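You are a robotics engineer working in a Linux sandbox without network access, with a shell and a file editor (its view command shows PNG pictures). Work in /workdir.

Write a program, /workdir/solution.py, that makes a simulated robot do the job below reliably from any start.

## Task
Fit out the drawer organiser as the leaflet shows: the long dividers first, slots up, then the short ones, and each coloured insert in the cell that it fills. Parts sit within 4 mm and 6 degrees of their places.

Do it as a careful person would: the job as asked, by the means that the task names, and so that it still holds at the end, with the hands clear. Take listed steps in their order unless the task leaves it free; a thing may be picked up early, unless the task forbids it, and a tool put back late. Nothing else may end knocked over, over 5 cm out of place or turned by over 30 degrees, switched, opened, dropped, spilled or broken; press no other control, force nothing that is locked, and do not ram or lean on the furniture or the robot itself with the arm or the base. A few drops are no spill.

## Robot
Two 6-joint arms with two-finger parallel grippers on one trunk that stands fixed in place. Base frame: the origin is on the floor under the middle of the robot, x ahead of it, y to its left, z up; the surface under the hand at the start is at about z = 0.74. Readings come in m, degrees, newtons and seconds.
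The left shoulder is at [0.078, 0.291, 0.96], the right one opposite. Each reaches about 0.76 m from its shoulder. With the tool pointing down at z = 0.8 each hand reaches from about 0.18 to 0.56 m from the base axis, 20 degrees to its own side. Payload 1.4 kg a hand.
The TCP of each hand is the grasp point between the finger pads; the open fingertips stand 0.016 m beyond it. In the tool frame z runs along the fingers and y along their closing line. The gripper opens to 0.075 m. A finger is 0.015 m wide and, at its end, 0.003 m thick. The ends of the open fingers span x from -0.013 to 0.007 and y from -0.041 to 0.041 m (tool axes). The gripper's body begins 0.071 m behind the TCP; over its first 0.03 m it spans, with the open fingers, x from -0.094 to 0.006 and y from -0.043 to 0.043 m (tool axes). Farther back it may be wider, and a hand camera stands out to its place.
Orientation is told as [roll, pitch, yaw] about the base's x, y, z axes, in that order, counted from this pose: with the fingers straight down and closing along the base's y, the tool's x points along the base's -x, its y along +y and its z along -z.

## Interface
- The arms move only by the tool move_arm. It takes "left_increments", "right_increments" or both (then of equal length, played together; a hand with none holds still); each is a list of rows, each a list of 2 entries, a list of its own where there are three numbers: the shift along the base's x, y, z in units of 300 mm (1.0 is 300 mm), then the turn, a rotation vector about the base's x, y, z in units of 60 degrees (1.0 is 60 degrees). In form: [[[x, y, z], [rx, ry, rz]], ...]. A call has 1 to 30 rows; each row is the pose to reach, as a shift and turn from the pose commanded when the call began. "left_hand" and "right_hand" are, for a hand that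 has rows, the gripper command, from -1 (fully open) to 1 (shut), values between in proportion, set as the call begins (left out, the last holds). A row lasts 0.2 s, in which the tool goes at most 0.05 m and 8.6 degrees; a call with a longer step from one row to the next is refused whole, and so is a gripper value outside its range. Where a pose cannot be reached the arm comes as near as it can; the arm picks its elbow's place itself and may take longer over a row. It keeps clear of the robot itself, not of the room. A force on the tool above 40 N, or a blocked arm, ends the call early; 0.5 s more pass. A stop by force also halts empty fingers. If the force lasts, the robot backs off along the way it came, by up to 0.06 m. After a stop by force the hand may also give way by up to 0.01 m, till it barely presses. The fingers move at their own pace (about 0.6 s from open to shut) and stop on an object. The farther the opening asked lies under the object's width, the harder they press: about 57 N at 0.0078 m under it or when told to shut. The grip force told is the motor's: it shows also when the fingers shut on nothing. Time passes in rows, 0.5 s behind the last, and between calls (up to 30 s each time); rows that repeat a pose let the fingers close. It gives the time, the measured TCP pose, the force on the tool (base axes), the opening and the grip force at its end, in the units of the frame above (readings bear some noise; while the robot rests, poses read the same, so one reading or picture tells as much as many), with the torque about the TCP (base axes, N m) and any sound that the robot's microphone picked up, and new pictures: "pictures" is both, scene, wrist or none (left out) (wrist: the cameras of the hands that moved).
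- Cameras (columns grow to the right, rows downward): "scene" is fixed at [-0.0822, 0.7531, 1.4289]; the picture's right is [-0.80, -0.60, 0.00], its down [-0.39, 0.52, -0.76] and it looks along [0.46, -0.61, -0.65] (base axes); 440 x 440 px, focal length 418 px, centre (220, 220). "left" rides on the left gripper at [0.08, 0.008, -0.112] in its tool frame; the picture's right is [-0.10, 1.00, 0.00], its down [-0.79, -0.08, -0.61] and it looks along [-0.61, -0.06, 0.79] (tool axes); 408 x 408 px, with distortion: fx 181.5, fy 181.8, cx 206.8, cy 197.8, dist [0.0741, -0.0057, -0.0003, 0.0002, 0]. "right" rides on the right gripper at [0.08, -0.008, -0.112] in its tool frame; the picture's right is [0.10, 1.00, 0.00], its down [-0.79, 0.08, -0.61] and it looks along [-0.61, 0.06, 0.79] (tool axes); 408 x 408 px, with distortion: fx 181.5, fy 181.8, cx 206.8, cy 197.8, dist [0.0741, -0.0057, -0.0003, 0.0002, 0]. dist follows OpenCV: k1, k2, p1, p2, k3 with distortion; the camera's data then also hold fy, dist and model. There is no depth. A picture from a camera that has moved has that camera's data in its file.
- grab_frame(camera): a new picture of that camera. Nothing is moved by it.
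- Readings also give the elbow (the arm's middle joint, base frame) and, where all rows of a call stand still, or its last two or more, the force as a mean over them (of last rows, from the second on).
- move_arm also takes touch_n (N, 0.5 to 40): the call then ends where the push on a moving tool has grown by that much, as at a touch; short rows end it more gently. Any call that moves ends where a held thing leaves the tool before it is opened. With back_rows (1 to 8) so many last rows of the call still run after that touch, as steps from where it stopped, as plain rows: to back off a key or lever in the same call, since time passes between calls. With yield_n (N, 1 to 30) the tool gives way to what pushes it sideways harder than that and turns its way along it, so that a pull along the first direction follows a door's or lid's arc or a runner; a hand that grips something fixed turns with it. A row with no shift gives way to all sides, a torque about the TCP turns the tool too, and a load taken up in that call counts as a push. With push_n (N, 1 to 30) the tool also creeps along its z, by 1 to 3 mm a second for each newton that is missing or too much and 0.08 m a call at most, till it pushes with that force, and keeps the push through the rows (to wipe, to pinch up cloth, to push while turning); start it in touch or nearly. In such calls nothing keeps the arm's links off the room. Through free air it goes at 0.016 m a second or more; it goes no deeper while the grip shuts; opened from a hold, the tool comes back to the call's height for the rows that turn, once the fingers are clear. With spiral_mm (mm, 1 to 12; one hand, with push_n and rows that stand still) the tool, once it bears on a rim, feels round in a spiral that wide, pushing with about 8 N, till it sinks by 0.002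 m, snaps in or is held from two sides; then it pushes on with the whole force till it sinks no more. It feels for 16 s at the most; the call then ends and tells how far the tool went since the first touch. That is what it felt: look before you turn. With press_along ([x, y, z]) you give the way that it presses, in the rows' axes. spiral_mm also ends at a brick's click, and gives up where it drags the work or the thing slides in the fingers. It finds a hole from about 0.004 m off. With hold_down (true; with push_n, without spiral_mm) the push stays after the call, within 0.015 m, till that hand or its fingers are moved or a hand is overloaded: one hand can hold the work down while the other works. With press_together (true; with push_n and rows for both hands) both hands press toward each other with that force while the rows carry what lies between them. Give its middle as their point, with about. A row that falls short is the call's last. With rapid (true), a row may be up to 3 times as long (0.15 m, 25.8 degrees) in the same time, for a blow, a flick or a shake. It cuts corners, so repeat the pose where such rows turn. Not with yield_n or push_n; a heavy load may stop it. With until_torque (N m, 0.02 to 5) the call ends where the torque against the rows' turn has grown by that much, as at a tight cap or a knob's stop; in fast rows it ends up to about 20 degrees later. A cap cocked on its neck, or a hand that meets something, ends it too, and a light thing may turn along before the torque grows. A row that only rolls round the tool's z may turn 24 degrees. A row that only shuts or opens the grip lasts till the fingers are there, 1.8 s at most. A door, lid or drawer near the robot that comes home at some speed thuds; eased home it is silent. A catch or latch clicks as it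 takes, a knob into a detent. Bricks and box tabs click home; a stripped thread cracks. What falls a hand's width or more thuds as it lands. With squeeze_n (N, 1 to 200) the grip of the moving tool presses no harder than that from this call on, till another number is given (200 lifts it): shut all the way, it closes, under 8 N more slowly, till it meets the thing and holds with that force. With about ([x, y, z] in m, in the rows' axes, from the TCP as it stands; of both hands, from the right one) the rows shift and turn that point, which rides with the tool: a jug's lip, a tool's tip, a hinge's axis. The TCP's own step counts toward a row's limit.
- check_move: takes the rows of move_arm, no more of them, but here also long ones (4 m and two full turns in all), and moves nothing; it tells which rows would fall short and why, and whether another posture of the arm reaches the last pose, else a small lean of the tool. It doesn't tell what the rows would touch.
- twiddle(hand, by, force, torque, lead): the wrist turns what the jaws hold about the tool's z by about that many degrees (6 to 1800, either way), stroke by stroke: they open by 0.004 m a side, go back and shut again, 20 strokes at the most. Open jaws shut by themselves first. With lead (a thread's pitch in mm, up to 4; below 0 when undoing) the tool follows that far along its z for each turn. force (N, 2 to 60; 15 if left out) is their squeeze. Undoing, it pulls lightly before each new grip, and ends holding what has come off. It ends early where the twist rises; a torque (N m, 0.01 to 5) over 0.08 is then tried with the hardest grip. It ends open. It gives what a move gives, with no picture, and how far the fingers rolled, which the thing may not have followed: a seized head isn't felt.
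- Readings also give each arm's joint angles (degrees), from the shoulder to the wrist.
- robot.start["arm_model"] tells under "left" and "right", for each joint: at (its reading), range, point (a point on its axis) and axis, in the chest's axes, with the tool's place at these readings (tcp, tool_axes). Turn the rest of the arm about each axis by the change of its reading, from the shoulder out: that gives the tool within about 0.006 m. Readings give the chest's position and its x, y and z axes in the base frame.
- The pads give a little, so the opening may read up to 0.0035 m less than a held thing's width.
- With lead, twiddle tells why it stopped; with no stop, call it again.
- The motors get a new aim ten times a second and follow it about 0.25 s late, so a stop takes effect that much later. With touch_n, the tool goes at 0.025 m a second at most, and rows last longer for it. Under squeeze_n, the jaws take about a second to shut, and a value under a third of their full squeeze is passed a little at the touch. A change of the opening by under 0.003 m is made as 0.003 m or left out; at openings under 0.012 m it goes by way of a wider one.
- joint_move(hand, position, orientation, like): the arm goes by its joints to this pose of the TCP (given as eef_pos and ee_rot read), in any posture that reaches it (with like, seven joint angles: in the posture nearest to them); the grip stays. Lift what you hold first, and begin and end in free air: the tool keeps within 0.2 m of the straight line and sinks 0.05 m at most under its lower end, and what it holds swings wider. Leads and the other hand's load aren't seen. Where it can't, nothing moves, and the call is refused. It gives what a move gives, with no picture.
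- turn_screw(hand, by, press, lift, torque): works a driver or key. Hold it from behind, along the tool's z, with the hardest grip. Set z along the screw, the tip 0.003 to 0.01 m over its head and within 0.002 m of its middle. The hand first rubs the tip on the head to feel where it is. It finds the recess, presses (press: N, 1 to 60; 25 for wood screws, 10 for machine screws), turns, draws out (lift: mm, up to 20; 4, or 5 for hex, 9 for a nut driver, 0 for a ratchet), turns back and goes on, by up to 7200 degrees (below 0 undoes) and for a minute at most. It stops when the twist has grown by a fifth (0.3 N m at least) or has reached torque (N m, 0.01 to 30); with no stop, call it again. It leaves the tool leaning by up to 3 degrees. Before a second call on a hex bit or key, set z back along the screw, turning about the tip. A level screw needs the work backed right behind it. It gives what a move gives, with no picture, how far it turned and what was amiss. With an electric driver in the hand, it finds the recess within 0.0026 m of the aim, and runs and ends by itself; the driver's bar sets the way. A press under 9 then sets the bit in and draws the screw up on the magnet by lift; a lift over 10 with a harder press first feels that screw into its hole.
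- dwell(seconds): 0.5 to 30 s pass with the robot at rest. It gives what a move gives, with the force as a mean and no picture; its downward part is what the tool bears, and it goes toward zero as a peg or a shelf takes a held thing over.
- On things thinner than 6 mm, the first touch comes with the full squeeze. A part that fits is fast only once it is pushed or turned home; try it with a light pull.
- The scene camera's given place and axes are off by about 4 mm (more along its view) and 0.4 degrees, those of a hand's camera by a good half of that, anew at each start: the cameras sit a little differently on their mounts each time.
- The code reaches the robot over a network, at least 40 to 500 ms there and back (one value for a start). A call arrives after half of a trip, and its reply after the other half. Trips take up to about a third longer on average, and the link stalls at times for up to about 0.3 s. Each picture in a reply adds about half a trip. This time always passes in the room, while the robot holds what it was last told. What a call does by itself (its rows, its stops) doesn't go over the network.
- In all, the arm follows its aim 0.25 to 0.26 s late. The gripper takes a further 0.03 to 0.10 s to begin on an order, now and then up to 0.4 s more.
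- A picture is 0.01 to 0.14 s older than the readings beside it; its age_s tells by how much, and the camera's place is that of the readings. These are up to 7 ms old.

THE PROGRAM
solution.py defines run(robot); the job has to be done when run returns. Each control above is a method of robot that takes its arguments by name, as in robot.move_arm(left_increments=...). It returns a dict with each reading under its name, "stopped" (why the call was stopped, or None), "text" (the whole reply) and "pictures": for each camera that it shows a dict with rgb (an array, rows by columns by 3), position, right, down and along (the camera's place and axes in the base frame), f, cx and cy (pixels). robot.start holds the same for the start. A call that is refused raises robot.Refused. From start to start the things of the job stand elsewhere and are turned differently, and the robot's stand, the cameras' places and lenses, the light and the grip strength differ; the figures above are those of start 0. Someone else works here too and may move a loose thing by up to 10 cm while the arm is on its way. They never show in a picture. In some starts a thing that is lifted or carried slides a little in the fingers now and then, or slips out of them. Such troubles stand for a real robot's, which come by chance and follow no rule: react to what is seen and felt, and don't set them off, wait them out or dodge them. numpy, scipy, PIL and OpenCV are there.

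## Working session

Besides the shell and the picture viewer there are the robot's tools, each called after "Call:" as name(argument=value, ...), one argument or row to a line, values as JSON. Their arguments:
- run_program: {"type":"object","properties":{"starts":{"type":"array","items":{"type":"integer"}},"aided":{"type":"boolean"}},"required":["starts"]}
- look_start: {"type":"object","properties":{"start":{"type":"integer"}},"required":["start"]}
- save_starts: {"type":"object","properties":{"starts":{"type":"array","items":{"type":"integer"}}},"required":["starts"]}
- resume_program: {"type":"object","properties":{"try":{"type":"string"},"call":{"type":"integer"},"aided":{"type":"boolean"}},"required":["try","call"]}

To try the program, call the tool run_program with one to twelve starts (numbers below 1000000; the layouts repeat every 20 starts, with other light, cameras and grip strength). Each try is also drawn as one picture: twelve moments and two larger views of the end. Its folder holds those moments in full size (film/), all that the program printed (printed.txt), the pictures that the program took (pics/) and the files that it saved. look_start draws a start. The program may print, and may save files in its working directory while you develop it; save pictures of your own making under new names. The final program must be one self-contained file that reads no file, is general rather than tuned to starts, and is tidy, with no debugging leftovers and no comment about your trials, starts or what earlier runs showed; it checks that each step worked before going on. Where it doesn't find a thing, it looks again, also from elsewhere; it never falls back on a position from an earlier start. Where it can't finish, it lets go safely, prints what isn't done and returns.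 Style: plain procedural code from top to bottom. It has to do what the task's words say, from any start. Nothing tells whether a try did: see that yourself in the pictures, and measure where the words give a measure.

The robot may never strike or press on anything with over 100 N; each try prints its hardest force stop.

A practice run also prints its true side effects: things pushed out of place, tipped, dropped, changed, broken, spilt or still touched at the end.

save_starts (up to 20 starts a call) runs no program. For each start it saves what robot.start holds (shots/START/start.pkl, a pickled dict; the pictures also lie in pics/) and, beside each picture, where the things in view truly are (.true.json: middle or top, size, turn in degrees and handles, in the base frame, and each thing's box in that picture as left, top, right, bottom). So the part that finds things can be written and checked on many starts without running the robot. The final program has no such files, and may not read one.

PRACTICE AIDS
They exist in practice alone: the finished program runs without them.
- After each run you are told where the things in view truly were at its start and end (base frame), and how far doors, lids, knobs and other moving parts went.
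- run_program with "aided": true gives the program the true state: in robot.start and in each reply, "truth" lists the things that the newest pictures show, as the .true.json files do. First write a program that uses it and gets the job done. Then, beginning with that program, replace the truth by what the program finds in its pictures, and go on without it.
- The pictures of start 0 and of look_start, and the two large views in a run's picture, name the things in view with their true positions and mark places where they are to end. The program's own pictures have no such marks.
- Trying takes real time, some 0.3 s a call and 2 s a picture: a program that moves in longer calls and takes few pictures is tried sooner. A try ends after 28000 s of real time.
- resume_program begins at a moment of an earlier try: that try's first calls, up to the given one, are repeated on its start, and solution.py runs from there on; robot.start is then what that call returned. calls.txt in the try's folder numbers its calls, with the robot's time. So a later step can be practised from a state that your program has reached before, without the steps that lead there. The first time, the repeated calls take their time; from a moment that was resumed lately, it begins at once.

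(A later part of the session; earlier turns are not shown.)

```bash
cd /workdir && cat src/d_vision.py src/e_body.py
```

```text
# ---------------------------------------------------------------- pictures

FINGER = np.array([(0.008, -0.001, 0.018), (0.008, 0.004, 0.018), (-0.014, 0.004, 0.018), (-0.014, -0.001, 0.018),
                   (0.007, 0.028, -0.066), (0.007, -0.001, -0.066), (-0.06, -0.001, -0.066), (-0.06, 0.028, -0.066)])
PALM = np.array([(x, y, z) for x in (0.008, -0.094) for y in (-0.055, 0.055) for z in (-0.064, -0.105)])


def ramp(value, low, high):
    return np.clip((value - low) / (high - low), 0, 1)


def project(lens, points):
    """Pixels for points in the camera's frame."""
    flat = points[..., :2] / np.maximum(points[..., 2:], 1e-3)
    k1, k2, p1, p2 = lens["dist"][:4]
    x, y = flat[..., 0], flat[..., 1]
    r2 = np.minimum(x * x + y * y, 6)
    gain = 1 + k1 * r2 + k2 * r2 * r2
    return np.stack([(x * gain + 2 * p1 * x * y + p2 * (r2 + 2 * x * x)) * lens["f"] + lens["cx"] - 0.5,
                     (y * gain + 2 * p2 * x * y + p1 * (r2 + 2 * y * y)) * lens["fy"] + lens["cy"] - 0.5], -1)


def pick_pixels(image, pixels, mode=cv2.INTER_LINEAR):
    """The image at a two-dimensional array of pixels; zero outside."""
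    pixels = np.clip(pixels, -50, 1000).astype(np.float32)
    return cv2.remap(image, pixels[..., 0], pixels[..., 1], mode)


def free_pixels(w, hand, opening):
    """One where the camera is not looking at its own gripper."""
    arm = w.arms[hand]
    free = np.ones(arm.lens["rgb"].shape[:2], np.float32)
    finger = FINGER + [0, opening / 2, 0]
    for part in (finger, finger * [1, -1, 1], PALM):
        pixels = project(arm.lens, carry(invert(arm.mount), part))
        cv2.fillConvexPoly(free, cv2.convexHull(np.round(pixels).astype(np.int32)), 0)
    free[int(0.72 * len(free)):] = 0
    free[0] = free[:, 0] = free[:, -1] = 0
    return cv2.erode(free, np.ones((5, 5)))


def make_view(w, hand, picture):
    """Balance a picture on the grey of the gripper and sort its pixels by colour."""
    rgb = picture["rgb"].astype(np.float32)
    grey = rgb[350:400, 180:240].mean((0, 1))
    rgb *= grey.mean() / grey
    soft = np.log(cv2.GaussianBlur(rgb, (0, 0), 0.8) + 8)
    warm, deep = soft[..., 0] - soft[..., 1], soft[..., 1] - soft[..., 2]
    colours = {"red": ramp(warm - 0.5 * deep, 0.35, 0.6), "green": ramp(-warm + 0.5 * deep, 0.25, 0.45) * ramp(-warm, 0.05, 0.2),
               "blue": ramp(-deep, 0.15, 0.35), "yellow": ramp(deep - 2 * warm, 0.3, 0.55) * ramp(-warm, 0.1, -0.02)}
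    plastic = np.maximum.reduce(list(colours.values()))
    colours["wood"] = ramp(warm + deep, 0.16, 0.3) * ramp(warm, 0.02, 0.08) * (1 - plastic)
    return SimpleNamespace(hand=hand, lens=picture, rgb=cv2.GaussianBlur(rgb, (0, 0), 0.5), colours=colours,
                           free=free_pixels(w, hand, w.arms[hand].opening), camera=camera_pose(w, hand),
                           other_arm=standing_balls(w, OTHER[hand]))


def first_hit(origin, rays, shape):
    """How far each ray goes till it meets the shape (all in the shape's frame)."""
    def entries(boxes, directions):
        steps = (boxes[None] - origin) / np.where(directions == 0, 1e-9, directions)[:, None, None]
        near, far = steps.min(2).max(2), steps.max(2).min(2)
        return np.where((near < far) & (far > 0), near, np.inf).min(1)
    distance = entries(shape.bounds[None], rays)
    close = np.isfinite(distance)
    distance[close] = entries(shape.boxes, rays[close])
    return distance


def nearest_hit(solids, rays):
    """How far each ray from the camera goes till it meets one of these posed shapes."""
    return np.min([first_hit(invert(at)[:3, 3], rays @ at[:3, :3], shape) for at, shape in solids], 0)


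def hidden(points, centres, radii):
    """Which points lie behind a ball, all in the camera's frame."""
    distance = length(points)[..., None]
    ahead = points / distance @ np.swapaxes(centres, -1, -2)
    return ((length(centres)[..., None, :] ** 2 - ahead ** 2 < radii ** 2) & (ahead > 0) & (ahead - radii < distance)).any(-1)


def visible_edges(w, view, group, pose):
    """The edge points of a group of things that the camera can see, with the group's first at this pose."""
    back = invert(pose_of(w, group[0]))
    frames = [back @ pose_of(w, thing) for thing in group]
    points = np.vstack([carry(frame, thing.shape.points) for frame, thing in zip(frames, group)])
    tangents = np.vstack([thing.shape.tangents @ frame[:3, :3].T for frame, thing in zip(frames, group)])
    weights = np.concatenate([thing.shape.weights for thing in group])
    edge = np.concatenate([thing.shape.edge + 200 * i for i, thing in enumerate(group)])
    bulges = np.vstack([thing.shape.bulges @ frame[:3, :3].T for frame, thing in zip(frames, group)])
    across = np.cross(points - invert(pose)[:3, 3], tangents)
    across *= (length(bulges) * np.sign((across * bulges).sum(1)) / (length(across) + 1e-12))[:, None]
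    points += np.where(((across * bulges).sum(1) > 0.68 * length(bulges) ** 2)[:, None], across, bulges)
    seen = carry(pose, points)
    pixels = project(view.lens, seen)
    keep = np.flatnonzero((seen[:, 2] > 0.03) & (pick_pixels(view.free, pixels[None])[0] > 0.99))
    distance = length(seen)
    rays = seen / distance[:, None]

    own = [(pose @ frame, thing.shape) for frame, thing in zip(frames, group)]
    others = [(invert(view.camera) @ pose_of(w, thing), thing.shape) for thing in w.things
              if is_found(thing) and not any(thing is member for member in group)]

    keep = keep[nearest_hit(own + others, rays[keep]) > distance[keep] - 0.0015]
    keep = keep[~hidden(seen[keep], carry(invert(view.camera), view.other_arm[0]), view.other_arm[1])]

    along = project(view.lens, carry(pose, points[keep] + 1e-4 * tangents[keep])) - pixels[keep]
    normals = along[:, ::-1] * [1, -1] / (length(along)[:, None] + 1e-12)
    sideways = np.cross(rays[keep], tangents[keep] @ pose[:3, :3].T)
    sideways *= (np.sign(((project(view.lens, seen[keep] + 1e-4 * sideways) - pixels[keep]) * normals).sum(1))
                 / (length(sideways) + 1e-12))[:, None]
    beside = np.stack([nearest_hit(own, rays[keep] + side * 0.008 * sideways) for side in (-1, 1)], 1)
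    faint = (beside.max(1) < distance[keep] + 0.012) & (group[0].name in INSERTS)
    return SimpleNamespace(points=points[keep], normals=normals, edge=edge[keep], solid=np.isfinite(beside),
                           weights=weights[keep] * np.minimum(1, length(along) * 20) * np.where(faint, 0.25, 1),
                           colour=np.array([thing.shape.colour for thing in group])[edge[keep] // 200])


def edge_slopes(view, edges, pose):
    """Where the edge points lie in the picture, and how far a twist of the thing moves them across their edges."""
    pixels = project(view.lens, carry(pose @ from_twist(np.vstack([np.zeros(6), 1e-5 * np.eye(6)])), edges.points))
    return pixels[0], ((pixels[1:] - pixels[0]) * edges.normals).sum(-1).T / 1e-5


def edge_profiles(view, edges, pixels, reach):
    """Across each edge point, in half pixels: the contrast, and how well an edge there would suit the model."""
    offsets = np.arange(-2 * reach - 4, 2 * reach + 5) / 2
    line = pixels[:, None] + offsets[None, :, None] * edges.normals[:, None]
    along = (edges.normals[:, ::-1] * [1, -1])[:, None]
    rgb = sum(pick_pixels(view.rgb, line + step * along, cv2.INTER_CUBIC) for step in (-1, 0, 1)) / 3
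    contrast = length(rgb[:, 2:] - rgb[:, :-2])
    light = rgb[:, 2:-2].mean(2) + 40
    contrast, peak = contrast[:, 1:-1], (contrast[:, 1:-1] >= contrast[:, :-2]) & (contrast[:, 1:-1] > contrast[:, 2:])
    own = np.zeros(line.shape[:2], np.float32)
    for colour in set(edges.colour):
        own[edges.colour == colour] = pick_pixels(view.colours[colour], line[edges.colour == colour])
    sides = np.stack([own[:, :-6], own[:, 6:]], -1)
    solid = edges.solid[:, None]
    inside = (sides * solid).sum(-1) / np.maximum(solid.sum(-1), 1) + ~solid.any(-1)
    outside = ((1 - sides) * ~solid).sum(-1) / np.maximum((~solid).sum(-1), 1)
    strength = (contrast / light) ** 2
    suit = (peak * strength / (strength + 0.07 ** 2) * (pick_pixels(view.free, line[:, 2:-2]) > 0.99))[:, 1:-1]
    return contrast, suit * np.minimum(1, 0.1 + 1.3 * inside), 1 + outside


def search_twist(w, slopes, scores, reach, centre, cov, prior):
    """The twist that lays most edge points on edges, by drawing ever closer around the best draws."""
    rows = np.arange(len(slopes))
    for _ in range(7):
        draws = centre + w.random.standard_normal((900, 6)) @ np.linalg.cholesky(cov + 1e-14 * np.eye(6)).T
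        offsets = 2 * draws @ slopes.T
        blur = max(1.0, 0.3 * np.median(offsets.std(0)))
        soft = gaussian_filter1d(maximum_filter1d(scores, 2 * int(blur) + 1, axis=1), blur, axis=1)
        index = np.clip(np.round(offsets).astype(int) + 2 * reach + 1, 0, scores.shape[1] - 1)
        total = soft[rows, index].sum(1) - prior(draws)
        best = draws[np.argsort(-total)[:60]]
        centre, cov = best.mean(0), 1.3 * np.cov(best.T) + 0.03 * cov
    return centre


def expect(w, hand, thing):
    """The pose in which a camera should see a thing, and its covariance."""
    pose, slopes = sight(w, hand, thing)
    return pose, slopes @ w.cov @ slopes.T + doubt_about(spread(0.02, 0.005))


def match_edges(w, view, group, start, cov):
    """Lay a group's edges on the picture, near this pose from the camera; None if too little is in view."""
    certainty = np.linalg.inv(cov)
    pose = start

    for scale in (1.3, 0.5):
        edges = visible_edges(w, view, group, pose)
        if edges.weights.sum() < 8:
            return None
        pixels, slopes = edge_slopes(view, edges, pose)
        doubt = scale * np.percentile(np.sqrt(((slopes @ cov) * slopes).sum(1)), 80)
        if doubt < 0.6:
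            break
        reach = int(min(3 * doubt + 3, 45))
        _, suit, bonus = edge_profiles(view, edges, pixels, reach)
        chosen = w.random.permutation(len(pixels))[:500]
        weights = edges.weights[chosen] * min(60, edges.weights.sum()) / edges.weights[chosen].sum()
        gone = to_twist(invert(start) @ pose)
        pose = pose @ from_twist(search_twist(
            w, slopes[chosen], (suit * bonus)[chosen] * weights[:, None], reach, np.zeros(6), scale ** 2 * cov,
            lambda draws: 0.5 * (((draws + gone) @ certainty) * (draws + gone)).sum(1)))

    for width in (1.5, 1.0, 0.8):
        if width >= 1:
            edges = visible_edges(w, view, group, pose)
        if edges.weights.sum() < 8:
            return None
        pixels, slopes = edge_slopes(view, edges, pose)
        contrast, suit, bonus = edge_profiles(view, edges, pixels, 3)
        offsets = (np.arange(suit.shape[1]) - suit.shape[1] // 2) / 2
        rows, best = np.arange(len(suit)), (suit * bonus * np.exp(-0.5 * (offsets / width) ** 2)).argmax(1)
        before, top, after = (contrast[rows, best + k] for k in range(3))
        found = offsets[best] + np.clip(0.25 * (before - after) / np.minimum(before - 2 * top + after, -1e-6), -0.25, 0.25)
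        trust = edges.weights * suit[rows, best]
        on_edge = np.bincount(edges.edge, trust)[edges.edge]
        variance = 0.25 ** 2 + 0.5 * on_edge * (0.15 ** 2 + (0.00012 * length(slopes[:, :3])) ** 2)
        gone, step = to_twist(invert(start) @ pose), np.zeros(6)
        for _ in range(4):
            weights = trust / variance / (1 + ((found - slopes @ step) / (0.5 * width)) ** 2) ** 2
            information = slopes.T @ (slopes * weights[:, None])
            step = np.linalg.solve(information + certainty, slopes.T @ (weights * found) - certainty @ gone)
        pose = pose @ from_twist(step)

    misses = found - slopes @ step
    gone = gone + step
    score = (trust * np.exp(-0.5 * (misses / 0.6) ** 2)).sum()
    return SimpleNamespace(pose=pose, information=information, pull=slopes.T @ (weights * misses), score=score,
                           quality=score / edges.weights.sum(), merit=score - 0.25 * edges.weights.sum(),
                           surprise=gone @ certainty @ gone,
                           edges=edges, misses=misses, trust=trust)


# ---------------------------------------------------------------- keeping clear

# Balls (x, y, z, radius in mm) that cover a finger, the rest of the hand, and the links behind it.
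FINGER_BALLS = np.array([(-8, 2, 11, 5), (2, 2, 11, 5), (-12, 3, -2, 7), (0, 3, -2, 7), (-22, 6, -20, 10), (-4, 6, -20, 10),
                         (-33, 9, -38, 12), (-7, 9, -38, 12), (-47, 13, -56, 15), (-9, 13, -56, 15),
                         (-82, 11, -76, 15)]) / 1000
HAND_BALLS = np.array([(x, y, -88, 22) for x in (-76, -44, -12) for y in (-28, 28)]
                      + [(-44, 0, -120, 38), (-44, 0, -165, 45), (10, 0, -130, 14), (35, 0, -128, 12), (58, 0, -126, 12),
                         (86, 0, -122, 27)]) / 1000
LINK_BALLS = {1: np.array([(0, 0, z, 52) for z in (0, 90, 175)]) / 1000,
              2: np.array([(0, 0, 0, 55), (45, 0, 50, 52), (105, 0, 60, 42), (160, 0, 60, 40), (205, 0, 60, 40),
                           (245, 0, 60, 48)]) / 1000,
              3: np.array([(35, 0, -30, 38), (55, 0, -74, 42)]) / 1000}
HAND_RADII = np.r_[FINGER_BALLS[:, 3], FINGER_BALLS[:, 3], HAND_BALLS[:, 3]]
HAND = slice(0, len(HAND_RADII))
UPPER = slice(HAND.stop, HAND.stop + len(LINK_BALLS[1]))
LINKS = slice(HAND.stop + 1, None)
BERTH = np.r_[np.zeros(HAND.stop - 1), 0.005, [0.014] * sum(len(balls) for balls in LINK_BALLS.values())]
READY = 0.026


def hand_balls(tools, openings):
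    """Centres and radii for a hand at these tool poses."""
    finger = FINGER_BALLS[:, :3] + np.multiply.outer(openings, [0, 0.5, 0])[..., None, :]
    body = np.broadcast_to(HAND_BALLS[:, :3], finger.shape[:-2] + (len(HAND_BALLS), 3))
    return carry(tools, np.concatenate([finger, finger * [1, -1, 1], body], -2)), HAND_RADII


def arm_balls(w, hand, q, openings, truly=True):
    """Centres and radii for an arm whose motors stand at q, truly or as the robot reckons."""
    errors = w.mean[w.arms[hand].slot] * truly
    frames = [foot_error(hand, errors) @ frame for frame in links(hand, q + joint_errors(hand, q, errors))]
    sets = [hand_balls(frames[6], openings)] + [(carry(frames[k], balls[:, :3]), balls[:, 3]) for k, balls in LINK_BALLS.items()]
    return np.concatenate([centres for centres, _ in sets], -2), np.concatenate([radii for _, radii in sets])


def standing_balls(w, hand):
    return arm_balls(w, hand, w.arms[hand].q, w.arms[hand].opening)


def some(balls, which):
    return balls[0][..., which, :], balls[1][which]


def ball_gap(first, second):
    """The narrowest gap between two sets of balls."""
    (a, a_radii), (b, b_radii) = first, second
    squares = (a * a).sum(-1)[..., :, None] + (b * b).sum(-1)[..., None, :] - 2 * a @ np.swapaxes(b, -1, -2)
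    return (np.sqrt(np.maximum(squares, 0)) - a_radii[:, None] - b_radii).min((-1, -2))


def arms_gap(w, hand, q, opening, other_q, other_opening):
    """The gap between the two arms, truly or as the robot reckons; it gives links and cameras a wide berth."""
    true, reckoned = ([arm_balls(w, hand, q, opening, truly), arm_balls(w, OTHER[hand], other_q, other_opening, truly)]
                      for truly in (True, False))
    return np.minimum(ball_gap(*true), ball_gap(*[(centres, radii + BERTH) for centres, radii in reckoned]))


def box_gap(balls, solids):
    """The narrowest gap between balls and solids, each a pose with boxes; no more than 0.05 m is told."""
    centres, radii = balls[0], np.broadcast_to(balls[1], balls[0].shape[:-1])
    gaps = np.full(radii.shape, 0.05)
    for pose, boxes in solids:
        local = (centres - pose[:3, 3]) @ pose[:3, :3]
        near = (np.maximum(boxes[:, 0].min(0) - local, local - boxes[:, 1].max(0)).max(-1) < radii + gaps)
        beyond = np.maximum(boxes[:, 0] - local[near][:, None], local[near][:, None] - boxes[:, 1])
        distance = length(np.maximum(beyond, 0)) + np.minimum(beyond.max(-1), 0)
        gaps[near] = np.minimum(gaps[near], distance.min(-1) - radii[near])
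    return gaps.min(-1)


def arm_gap(balls, solids):
    """How near an arm comes to these solids or to itself."""
    return np.min([box_gap(some(balls, HAND), solids), box_gap(some(balls, LINKS), solids),
                   ball_gap(some(balls, HAND), some(balls, UPPER))], 0)


def things_about(w, but=()):
    """Every thing that has been found, as a solid."""
    return [(pose_of(w, thing), thing.shape.hull) for thing in w.things
            if is_found(thing) and not any(thing is other for other in but)]


def surroundings(w, but=()):
    return w.furniture + things_about(w, but)


def part_balls(part, poses):
    return carry(poses, part.shape.skin), np.full(len(part.shape.skin), 0.003)


def clearance(w, hand, q):
    """How near an arm, with what it holds, comes to anything when its motors stand at q."""
    arm, other, load = w.arms[hand], w.arms[OTHER[hand]], children(w, hand)
    own, solids, other_arm = arm_balls(w, hand, q, arm.opening), surroundings(w, but=load), standing_balls(w, OTHER[hand])
    gaps = [arm_gap(own, solids), arms_gap(w, hand, q, arm.opening, other.q, other.opening),
            arm_gap(arm_balls(w, hand, q, arm.opening, truly=False), TRUNK)]
    for part in load:
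        balls = part_balls(part, true_pose(hand, q, w.mean[arm.slot]) @ within(w, part, hand))
        gaps += [box_gap(balls, solids), ball_gap(balls, other_arm), ball_gap(balls, some(own, UPPER))]
    return np.min(gaps, 0)


def find_path(w, hand, goal, margin=0.025):
    """Joint angles to pass on a clear way to the goal, or None."""
    start = w.arms[hand].q
    at_ends = np.minimum(clearance(w, hand, np.array([start, goal])) - 0.002, margin)

    def is_clear(a, b):
        steps = np.linspace(a, b, 2 + int(np.abs(b - a).max() / 2.5))
        from_ends = np.abs(steps[:, None] - [start, goal]).max(-1)
        needed = np.minimum(margin, (at_ends + 0.0006 * np.maximum(from_ends - 4, 0)).min(1))
        return (clearance(w, hand, steps) >= needed).all()

    if is_clear(start, goal):
        return [goal]
    vias = np.vstack([start + w.random.uniform(0, 1, (300, 1)) * (goal - start) + w.random.normal(0, scale, (300, 6))
                      for scale in (8, 16, 32)] + [HOME + w.random.normal(0, 15, (100, 6))])
    vias = vias[ease(hand, vias, w.mean[w.arms[hand].slot]) > 2]
    vias = vias[clearance(w, hand, vias) > margin]
    vias = vias[np.argsort(length(vias - start) + length(vias - goal))]
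    from_start, to_goal = [], []
    for via in np.vstack([vias[:30], vias[30::6]]):
        if is_clear(start, via):
            from_start.append(via)
            if is_clear(via, goal):
                return [via, goal]
        elif is_clear(via, goal):
            to_goal.append(via)
    pairs = sorted(((a, b) for a in from_start[:12] for b in to_goal[:12]), key=lambda pair: length(pair[0] - pair[1]))
    return next(([a, b, goal] for a, b in pairs if is_clear(a, b)), None)
```

```bash
cd /workdir && cat src/f_motion.py src/g_find.py
```

```text
# ---------------------------------------------------------------- moving

TIPS = np.array([(0, 0, 0.016), (0.02, 0, 0), (-0.02, 0, 0)])


def note(w, reply, mover):
    """Take in a reply's readings; the noise on those of an arm that stood still is left out."""
    for hand in HANDS:
        arm, pose = w.arms[hand], reading_pose(reply, hand)
        arm.opening = reply[hand + "_opening"]
        change = to_twist(invert(tool_pose(hand, arm.q)) @ pose)
        if hand == mover or length(change[:3]) > 0.002 or length(change[3:]) > np.radians(0.5):
            note_joints(w, hand, joints_of(reply, hand))


def strides(hand, aims):
    """How many full rows each step along these joint angles is worth."""
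    poses = tool_pose(hand, aims)
    steps = to_twist(invert(poses[:-1]) @ poses[1:])
    return 1e-9 + np.maximum.reduce([length(steps[:, :3]) / 0.04, np.degrees(length(steps[:, 3:])) / 7,
                                     np.abs(np.diff(aims, axis=0)).max(1) / 8])


def in_rows(hand, aims, pace):
    """Cut a path of joint angles into rows that begin and end gently."""
    fine = np.vstack([np.linspace(a, b, 40) for a, b in zip(aims, aims[1:])])
    gone = np.r_[0, np.cumsum(strides(hand, fine))] / pace
    count = int(np.ceil(gone[-1] + min(1.5, 2 * gone[-1])))
    speeds = np.minimum(1, 0.4 * np.minimum(np.arange(count) + 1.5, count - np.arange(count)))
    marks = gone[-1] * np.cumsum(speeds) / speeds.sum()
    return np.stack([np.interp(marks, gone, joint) for joint in fine.T], -1)


def is_tight(w, hand, aims):
    """Whether the robot may find these joint angles too near their ends, its trunk or the other arm."""
    opening, other = w.arms[hand].opening, w.arms[OTHER[hand]]
    return (room_in_joints(aims).min() < 3 or arm_gap(arm_balls(w, hand, aims, opening, truly=False), TRUNK).min() < 0.02
            or arms_gap(w, hand, aims, opening, other.aim, other.opening).min() < 0.03)


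def play(w, hand, aims, **options):
    """Command these joint angles row by row; returns why the robot cut the move short, if it did."""
    arm = w.arms[hand]
    aims = np.vstack([arm.aim, np.clip(aims, LOWEST + 0.7, HIGHEST - 0.7)])
    counts = np.ceil(strides(hand, aims) / 1.15).astype(int)
    aims = np.vstack([np.linspace(a, b, count + 1)[1:] for a, b, count in zip(aims, aims[1:], counts)])
    for first in range(0, len(aims), 22):
        before, poses = tool_pose(hand, arm.aim), tool_pose(hand, aims[first:first + 22])
        shifts = (poses[:, :3, 3] - before[:3, 3]) / 0.3
        turns = np.degrees(to_twist(poses @ invert(before))[:, 3:]) / 60
        rows = {hand + "_increments": np.stack([shifts, turns], 1).tolist()}
        if is_tight(w, hand, aims[first:first + 22]) and "fall short" in w.robot.check_move(**rows)["text"]:
            return "out of reach"
        reply = w.robot.move_arm(**rows, **options)
        stop = reply["stopped"] or ("out of reach" if "out of reach" in reply["text"] else None)
        arm.aim = joints_of(reply, hand) if stop else aims[first:first + 22][-1]
        note(w, reply, hand)
        if stop:
            return stop
    return None


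def follow(w, hand, path, pace=1.0):
    """Take the joints along a path; each joint's command leads it by as much as friction holds it back."""
    arm = w.arms[hand]
    at = arm.q + arm.slack
    rows = in_rows(hand, [at, *path], pace)
    away = np.abs(rows - at) > STILL
    way = np.sign(rows - at)[away.argmax(0), range(6)] * away.any(0)
    idle, aims = np.clip(arm.aim - at, *arm.leads), []
    for row in [at] * 2 * (pace < 1) + list(rows):
        way = np.where(np.abs(row - at) > STILL, np.sign(row - at), way)
        at = np.where(np.sign(row - at) == way, row, at)
        aims.append(at + np.select([way < 0, way > 0], arm.leads, idle))
    stop = play(w, hand, np.array(aims))
    if stop:
        if "left the tool" not in stop:
            shun(w, hand, path[-1])
        raise Trouble(f"the {hand} arm was stopped: {stop}")


def shun(w, hand, q):
    """From now on, plans keep away from this posture."""
    w.arms[hand].shunned = np.vstack([w.arms[hand].shunned, q])
    w.tables.clear()


def motors(w, hand, pose):
    return motors_for(hand, pose, w.mean[w.arms[hand].slot])


def travel(w, hand, goal):
    """Go to these joint angles by a clear way; the other arm makes room if it has to."""
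    if room_in_joints(goal) < 0:
        raise Trouble(f"the {hand} arm cannot reach")
    crowded = arms_gap(w, hand, goal, READY, w.arms[OTHER[hand]].q, READY) < 0.04
    path = find_path(w, hand, goal)
    if (crowded or path is None or clearance(w, hand, goal) < 0) and not children(w, OTHER[hand]):
        follow(w, OTHER[hand], find_path(w, OTHER[hand], HOME) or [w.arms[OTHER[hand]].q])
        path = find_path(w, hand, goal)
    if path is None:
        raise Trouble(f"no clear way for the {hand} arm")
    follow(w, hand, path)


def glide(w, hand, *poses, pace=0.5):
    """Take the tool straight to one pose after the other."""
    path = np.vstack([motors(w, hand, a @ from_twist(np.linspace(0, 1, 7)[1:, None] * to_twist(invert(a) @ b)))
                      for a, b in zip([pose_of(w, hand), *poses], poses)])
    if room_in_joints(path).min() < -2:
        raise Trouble(f"the {hand} arm cannot reach")
    follow(w, hand, path, pace)


def nudge(w, hand, pose, pace=0.1):
    """Glide through free air, and learn from the miss how far each joint's command has to lead."""
    arm, goal = w.arms[hand], motors(w, hand, pose)
    step = goal - arm.q - arm.slack
    glide(w, hand, pose, pace=pace)
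    arm.leads += 0.5 * (goal - arm.q - arm.slack) * [step < -STILL, step > STILL]
    arm.leads = np.sort(np.clip(arm.leads, LEADS - 1, LEADS + 1), 0)


def settle(w, hand, pose, tolerance, tries):
    """Nudge the tool till its fingertips are where this pose puts them."""
    for _ in range(tries):
        if tip_miss(pose_of(w, hand), pose) < tolerance:
            break
        nudge(w, hand, pose, pace=0.25)


def tip_miss(pose, goal):
    return length(carry(pose, TIPS) - carry(goal, TIPS)).max()


def set_jaws(w, hand, opening, squeeze=200):
    """Open the jaws this wide, or shut them with 0."""
    arm = w.arms[hand]
    before = arm.opening
    play(w, hand, np.array([arm.aim] * 2), squeeze_n=squeeze, **{hand + "_hand": max(-1.0, 1 - 2 * opening / 0.075)})
    if 0 < opening < min(before, arm.opening) - 0.005:
        set_jaws(w, hand, before)
        raise Trouble(f"something is between the {hand} fingers")


def relax(w, hand):
    """The arm stays where it is, but no longer pushes."""
    arm = w.arms[hand]
    play(w, hand, np.array([arm.q + arm.slack] * 2))


def lift(w, hand, rise, pace=0.5):
    """Raise the tool; an arm that is stretched too far for that draws it in as well."""
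    pose = pose_of(w, hand)
    ways = shift(*np.outer((shoulder(hand) - pose[:3, 3])[:2], [0, 0.02, 0.05, 0.1]), rise) @ pose
    glide(w, hand, ways[np.argmax(room_in_joints(motors(w, hand, ways)) > 0)], pace=pace)


def reset_aim(w, hand):
    """Moves count from the last command, which a stop leaves in doubt: a move by the joints sets it anew."""
    arm = w.arms[hand]
    pose = tool_pose(hand, arm.q)
    try:
        reply = w.robot.joint_move(hand=hand, position=pose[:3, 3].tolist(), like=np.insert(arm.q, 2, 0).tolist(),
                                   orientation=Rotation.from_matrix((pose @ DOWN)[:3, :3]).as_euler("xyz", degrees=True).tolist())
    except w.robot.Refused:
        return
    arm.aim, arm.leads = arm.q, LEADS.copy()
    note(w, reply, hand)


# ---------------------------------------------------------------- finding things

PLAN_STEP = 0.004
PLAN = np.stack(np.meshgrid(np.arange(0.1, 0.9, PLAN_STEP), np.arange(-0.8, 0.8, PLAN_STEP), indexing="ij"), -1)


def floor_plan(view, colour, heights):
    """Over the table: 1 where a block of this colour may stand, -1 where none can, 0 where the picture doesn't tell."""
    in_front = sum(view.colours[other] for other in INSERTS if other != colour)
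    verdict, plans = view.free * np.clip(2 * view.colours[colour] - 1 + 0.8 * in_front, -1, 1), []
    for z in heights:
        seen = carry(invert(view.camera), np.dstack([PLAN, np.full(PLAN.shape[:2], z)]))
        pixels = project(view.lens, seen)
        plans.append((seen[..., 2] > 0.03) * pick_pixels(verdict, pixels))
    return np.min(plans, 0).astype(np.float32)


def guesses(view, shape, count):
    """The likeliest poses for a shape that stands on the table, by its colour alone."""
    low, high = shape.bounds
    plan = floor_plan(view, shape.colour, (TABLE + 0.008, TABLE + max(0.008, high[2] - low[2] - 0.002)))
    rim = 0.012
    reach = int((length(high[:2]) + 2 * rim) / PLAN_STEP)
    cells = np.stack(np.meshgrid(*[np.arange(-reach, reach + 1) * PLAN_STEP] * 2, indexing="ij"), -1)
    yaws = np.arange(0, 180, 3 if high[:2].max() > 0.1 else 7.5)
    scores = []
    for yaw in yaws:
        beyond = (np.abs(cells @ turn("z", yaw)[:2, :2]) - high[:2]).max(-1)
        inside, around = ramp(-beyond, -0.002, 0.002), (beyond > 0.002) & (beyond < rim)
        kernel = inside / inside.sum() - 0.3 * around / around.sum()
        scores.append(cv2.filter2D(plan, -1, kernel.astype(np.float32), borderType=cv2.BORDER_CONSTANT))
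    best, which, poses = np.max(scores, 0), np.argmax(scores, 0), []
    while len(poses) < count and best.max() > 0.45:
        cell = np.unravel_index(best.argmax(), best.shape)
        poses.append(shift(*PLAN[cell], TABLE - low[2]) @ turn("z", yaws[which[cell]]))
        best[length(PLAN - PLAN[cell]) < max(0.02, high[:2].min())] = 0
    return poses


def locate(w, view, thing):
    """Search the whole picture for a thing that stands on the table, and place it anew if it is there."""
    before, best = (thing.pose, thing.parent, w.mean.copy(), w.cov.copy()), None
    group, big = [thing] + children(w, thing), thing.name not in INSERTS
    others = things_about(w, but=group)
    anywhere = doubt_about(spread([50, 50, 0.01], [0.01, 0.01, 15]) if big else spread([50, 50, 8], [8, 8, 15]))
    for guess in guesses(view, thing.shape, 3):
        for pose in guess @ turn("z", [0, 180 if big else 90]):
            if big and thing.last is not None and pose[:3, 0] @ thing.last[:3, 0] < 0:
                continue
            put(w, thing, pose, anywhere)
            start, cov = expect(w, view.hand, thing)
            cov = np.linalg.inv(np.linalg.inv(cov) + np.diag(spread(8, [2, 2, 3] if big else 6) ** -2))
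            match = match_edges(w, view, group, start, cov) if box_gap(part_balls(thing, pose), others) > -0.005 else None
            if match and match.quality > 0.42 and (best is None or match.merit > best[0].merit):
                best = match, pose
    thing.pose, thing.parent, w.mean, w.cov = before
    if best:
        put(w, thing, best[1], anywhere)
        learn(w, view, thing, best[0])
    return best is not None


def leeway(w, thing):
    """How far a thing may have been nudged, or may have slid in the fingers."""
    if is_held(thing):
        return doubt_about(spread([6, 0.5, 8], [0.5, 5, 0.5]), invert(within(w, thing, thing.parent)))
    if thing.name in ("case", "rack"):
        return doubt_about(spread([6, 6, 0], [0, 0, 2]))
    if thing.parent is w.rack:
        return doubt_about(spread([6, 0.5, 0.3], [1.5, 0.1, 0.2]))
    return doubt_about(spread(4, 3))


def recognise(w, view, thing, suspect=False, but=None):
    """Learn from a thing's edges: True if it is seen about where it should be, False if not, None if it is out of view."""
    if not is_found(thing):
        return None
    group = [thing] + [child for child in children(w, thing) if child is not but and child.name not in INSERTS]
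    start, cov = expect(w, view.hand, thing)
    match = match_edges(w, view, group, start, cov)
    if match is None:
        return None
    plain = match.edges.weights.sum() > 25
    if plain and (suspect or match.quality < 0.5):
        wide = match_edges(w, view, group, start, cov + leeway(w, thing))
        if wide and wide.quality > 0.42 and wide.merit > match.merit + 2 + 0.05 * match.score:
            loosen(w, thing, leeway(w, thing))
            match = wide
    if match.quality < (0.2 if thing.parent == view.hand else 0.35):
        return False if plain else None
    learn(w, view, thing, match)
    return True


def keep_track(w, view, thing, **options):
    """Recognise a thing; one that stands on the table and is not at its place is looked for in the whole picture."""
    seen = recognise(w, view, thing, **options)
    if seen is False and thing.parent is None and lean(pose_of(w, thing)) < 25 and thing.name not in DIVIDER:
        thing.last = pose_of(w, thing)
        if locate(w, view, thing):
            thing.votes = 0
            return True
    return seen


def check_direction(w, view, thing):
    """Inserts look much alike from all sides, the other things from both ends: keep the way that the pictures favour."""
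    other_way, doubt = (turn("z", 90), leeway(w, thing)) if thing.name in INSERTS else (turn("z", 180), 0)
    start, cov = expect(w, view.hand, thing)
    kept, turned = (match_edges(w, view, [thing], pose, cov + doubt) for pose in (start, start @ other_way))
    if not (kept and turned and max(kept.quality, turned.quality) > 0.35):
        return
    thing.votes += max(kept.score, turned.score) * (kept.quality - turned.quality) / max(kept.quality, turned.quality)
    if thing.votes < -2:
        change = np.eye(len(w.mean))
        change[thing.slot, thing.slot] = np.kron(np.eye(2), other_way[:3, :3].T)
        thing.votes, thing.pose, w.mean, w.cov = -thing.votes, thing.pose @ other_way, change @ w.mean, change @ w.cov @ change.T
        loosen(w, thing, doubt)
        learn(w, view, thing, turned)


def snap(w, hand):
    w.arms[hand].visited.append(w.arms[hand].q)
    return make_view(w, hand, w.robot.grab_frame(camera=hand)["pictures"][hand])


def view_worth(w, hand, q, thing):
    """How much pictures from these joint angles would tell about a thing's pose."""
    arm = w.arms[hand]
    chosen = w.random.permutation(len(thing.shape.points))[:70]
    points, tangents = thing.shape.points[chosen], thing.shape.tangents[chosen]
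    poses = invert(true_pose(hand, q, w.mean[arm.slot]) @ arm.mount) @ pose_of(w, thing)
    seen = carry(poses, points)
    distance = length(seen)
    weights = (seen[..., 2] > 0.05) * pick_pixels(cv2.erode(free_pixels(w, hand, arm.opening), np.ones((21, 21))), project(arm.lens, seen))
    centres, radii = standing_balls(w, OTHER[hand])
    centres = carry(poses @ invert(pose_of(w, thing)), centres)
    weights *= ~hidden(seen, centres, radii) * thing.shape.weights[chosen]
    across = np.cross(seen @ poses[:, :3, :3] / distance[..., None], tangents)
    slopes = np.concatenate([across, np.cross(points, across)], -1) * spread(2, 1) / (distance[..., None] + 0.1) / 0.006
    information = np.swapaxes(slopes * weights[..., None], 1, 2) @ slopes
    return np.linalg.slogdet(np.eye(6) + information)[1] + 12 * weights.sum(1) / thing.shape.weights[chosen].sum()


def go_and_see(w, hand, things, keep_off=(), nearest=0.13):
    """Take a camera to a new place from which it sees these things well, clear of some postures of the other arm."""
    arm, draw = w.arms[hand], lambda low, high: w.random.uniform(low, high, 6000)
    poses = turn("z", draw(-180, 180)) @ turn("y", draw(-55, 15)) @ turn("x", draw(-35, 35)) @ DOWN
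    rays = np.stack([draw(-0.4, 0.4), draw(-0.7, -0.2), draw(1, 1)], -1)
    targets = carry(arm.mount, rays * (draw(nearest, 0.45) / length(rays))[:, None])
    poses[:, :3, 3] = pose_of(w, things[0])[:3, 3] - (poses[:, :3, :3] @ targets[..., None])[..., 0]
    steep = -(poses[:, :3, :3] @ (rays @ arm.mount[:3, :3].T)[..., None])[:, 2, 0] / length(rays) > (0.25 if is_held(things[0]) else 0.6)
    q = motors(w, hand, poses[steep & (poses[:, 2, 3] > TABLE + 0.1)])
    q = q[ease(hand, q, w.mean[arm.slot]) > 7][:700]
    q = q[clearance(w, hand, q) > 0.03]
    for posture in keep_off:
        q = q[arms_gap(w, hand, q, arm.opening, posture, READY) > 0.025]
    if len(q):
        worth = sum(view_worth(w, hand, q, thing) / (1 + 2 * i) for i, thing in enumerate(things)) - 0.01 * length(q - arm.q)
        worth -= sum(3 * np.exp(-(length(q - before) / 50) ** 2) for before in arm.visited[-5:])
        for goal in q[np.argsort(-worth)[:6]]:
            path = find_path(w, hand, goal)
            if path:
                follow(w, hand, path)
                return snap(w, hand)
    return None


LOOKOUTS = ((0.36, 0.30, 0, -15), (0.36, 0.10, -20, -15), (0.50, 0.36, 0, -25), (0.28, 0.32, 0, -5), (0.42, 0.25, 60, -15),
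            (0.34, 0.46, 20, -15), (0.42, 0.25, -70, -15), (0.42, 0.0, -50, -15), (0.30, 0.05, -70, -5), (0.45, 0.5, -30, -20))


def lookouts(w, hand):
    """Pictures from one place after another, high above the table."""
    for x, y, yaw, pitch in LOOKOUTS:
        goal = motors(w, hand, shift(x, SIDE[hand] * y, 0.975) @ turn("z", SIDE[hand] * yaw) @ turn("y", pitch) @ DOWN)
        path = find_path(w, hand, goal) if room_in_joints(goal) > 3 and clearance(w, hand, goal) > 0.02 else None
        if path:
            follow(w, hand, path)
            yield snap(w, hand)


def search(w, hands, wanted):
    """Look over the table till these things are found."""
    for hand in hands:
        if all(is_found(thing) for thing in wanted):
            return
        for view in lookouts(w, hand):
            for thing in (w.case, w.rack):
                recognise(w, view, thing)
            for thing in wanted:
                if not is_found(thing):
                    locate(w, view, thing)
            if all(is_found(thing) for thing in wanted):
                break
        travel(w, hand, HOME)
    if not all(is_found(thing) for thing in wanted):
        raise Trouble("not found: " + ", ".join(thing.name for thing in wanted if not is_found(thing)))


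def near_hand(pose):
    return "left" if pose[1, 3] > 0 else "right"


def survey(w):
    """Find every thing, and learn the arms' errors from several views of the rack and the case."""
    search(w, HANDS, [w.rack, w.case])
    rim = carry(pose_of(w, w.case), corners(w.case))
    w.furniture[3:] = [(shift(max(rim[:, 0].max() + 0.01, 0.57), rim[:, 1].mean(), TABLE) @ turn("y", 33), np.array([LEAFLET]))]
    search(w, HANDS[::-1], w.inserts)
    for hand in HANDS:
        beside = [thing for thing in [w.rack] * 3 + w.inserts if near_hand(pose_of(w, thing)) == hand]
        for target in [w.case] * 2 + beside:
            view = go_and_see(w, hand, [target]) if target.name not in INSERTS or target.votes < 10 else None
            for thing in [w.case, w.rack] + w.inserts:
                if view and keep_track(w, view, thing) and (thing is target or thing.name in INSERTS):
                    for part in children(w, thing) or [thing]:
                        check_direction(w, view, part)
        travel(w, hand, HOME)
    feet = np.vstack([carry(pose_of(w, thing), corners(thing))[:, :2] for thing in w.things])
    w.area = np.array([feet.min(0), feet.max(0)])
```

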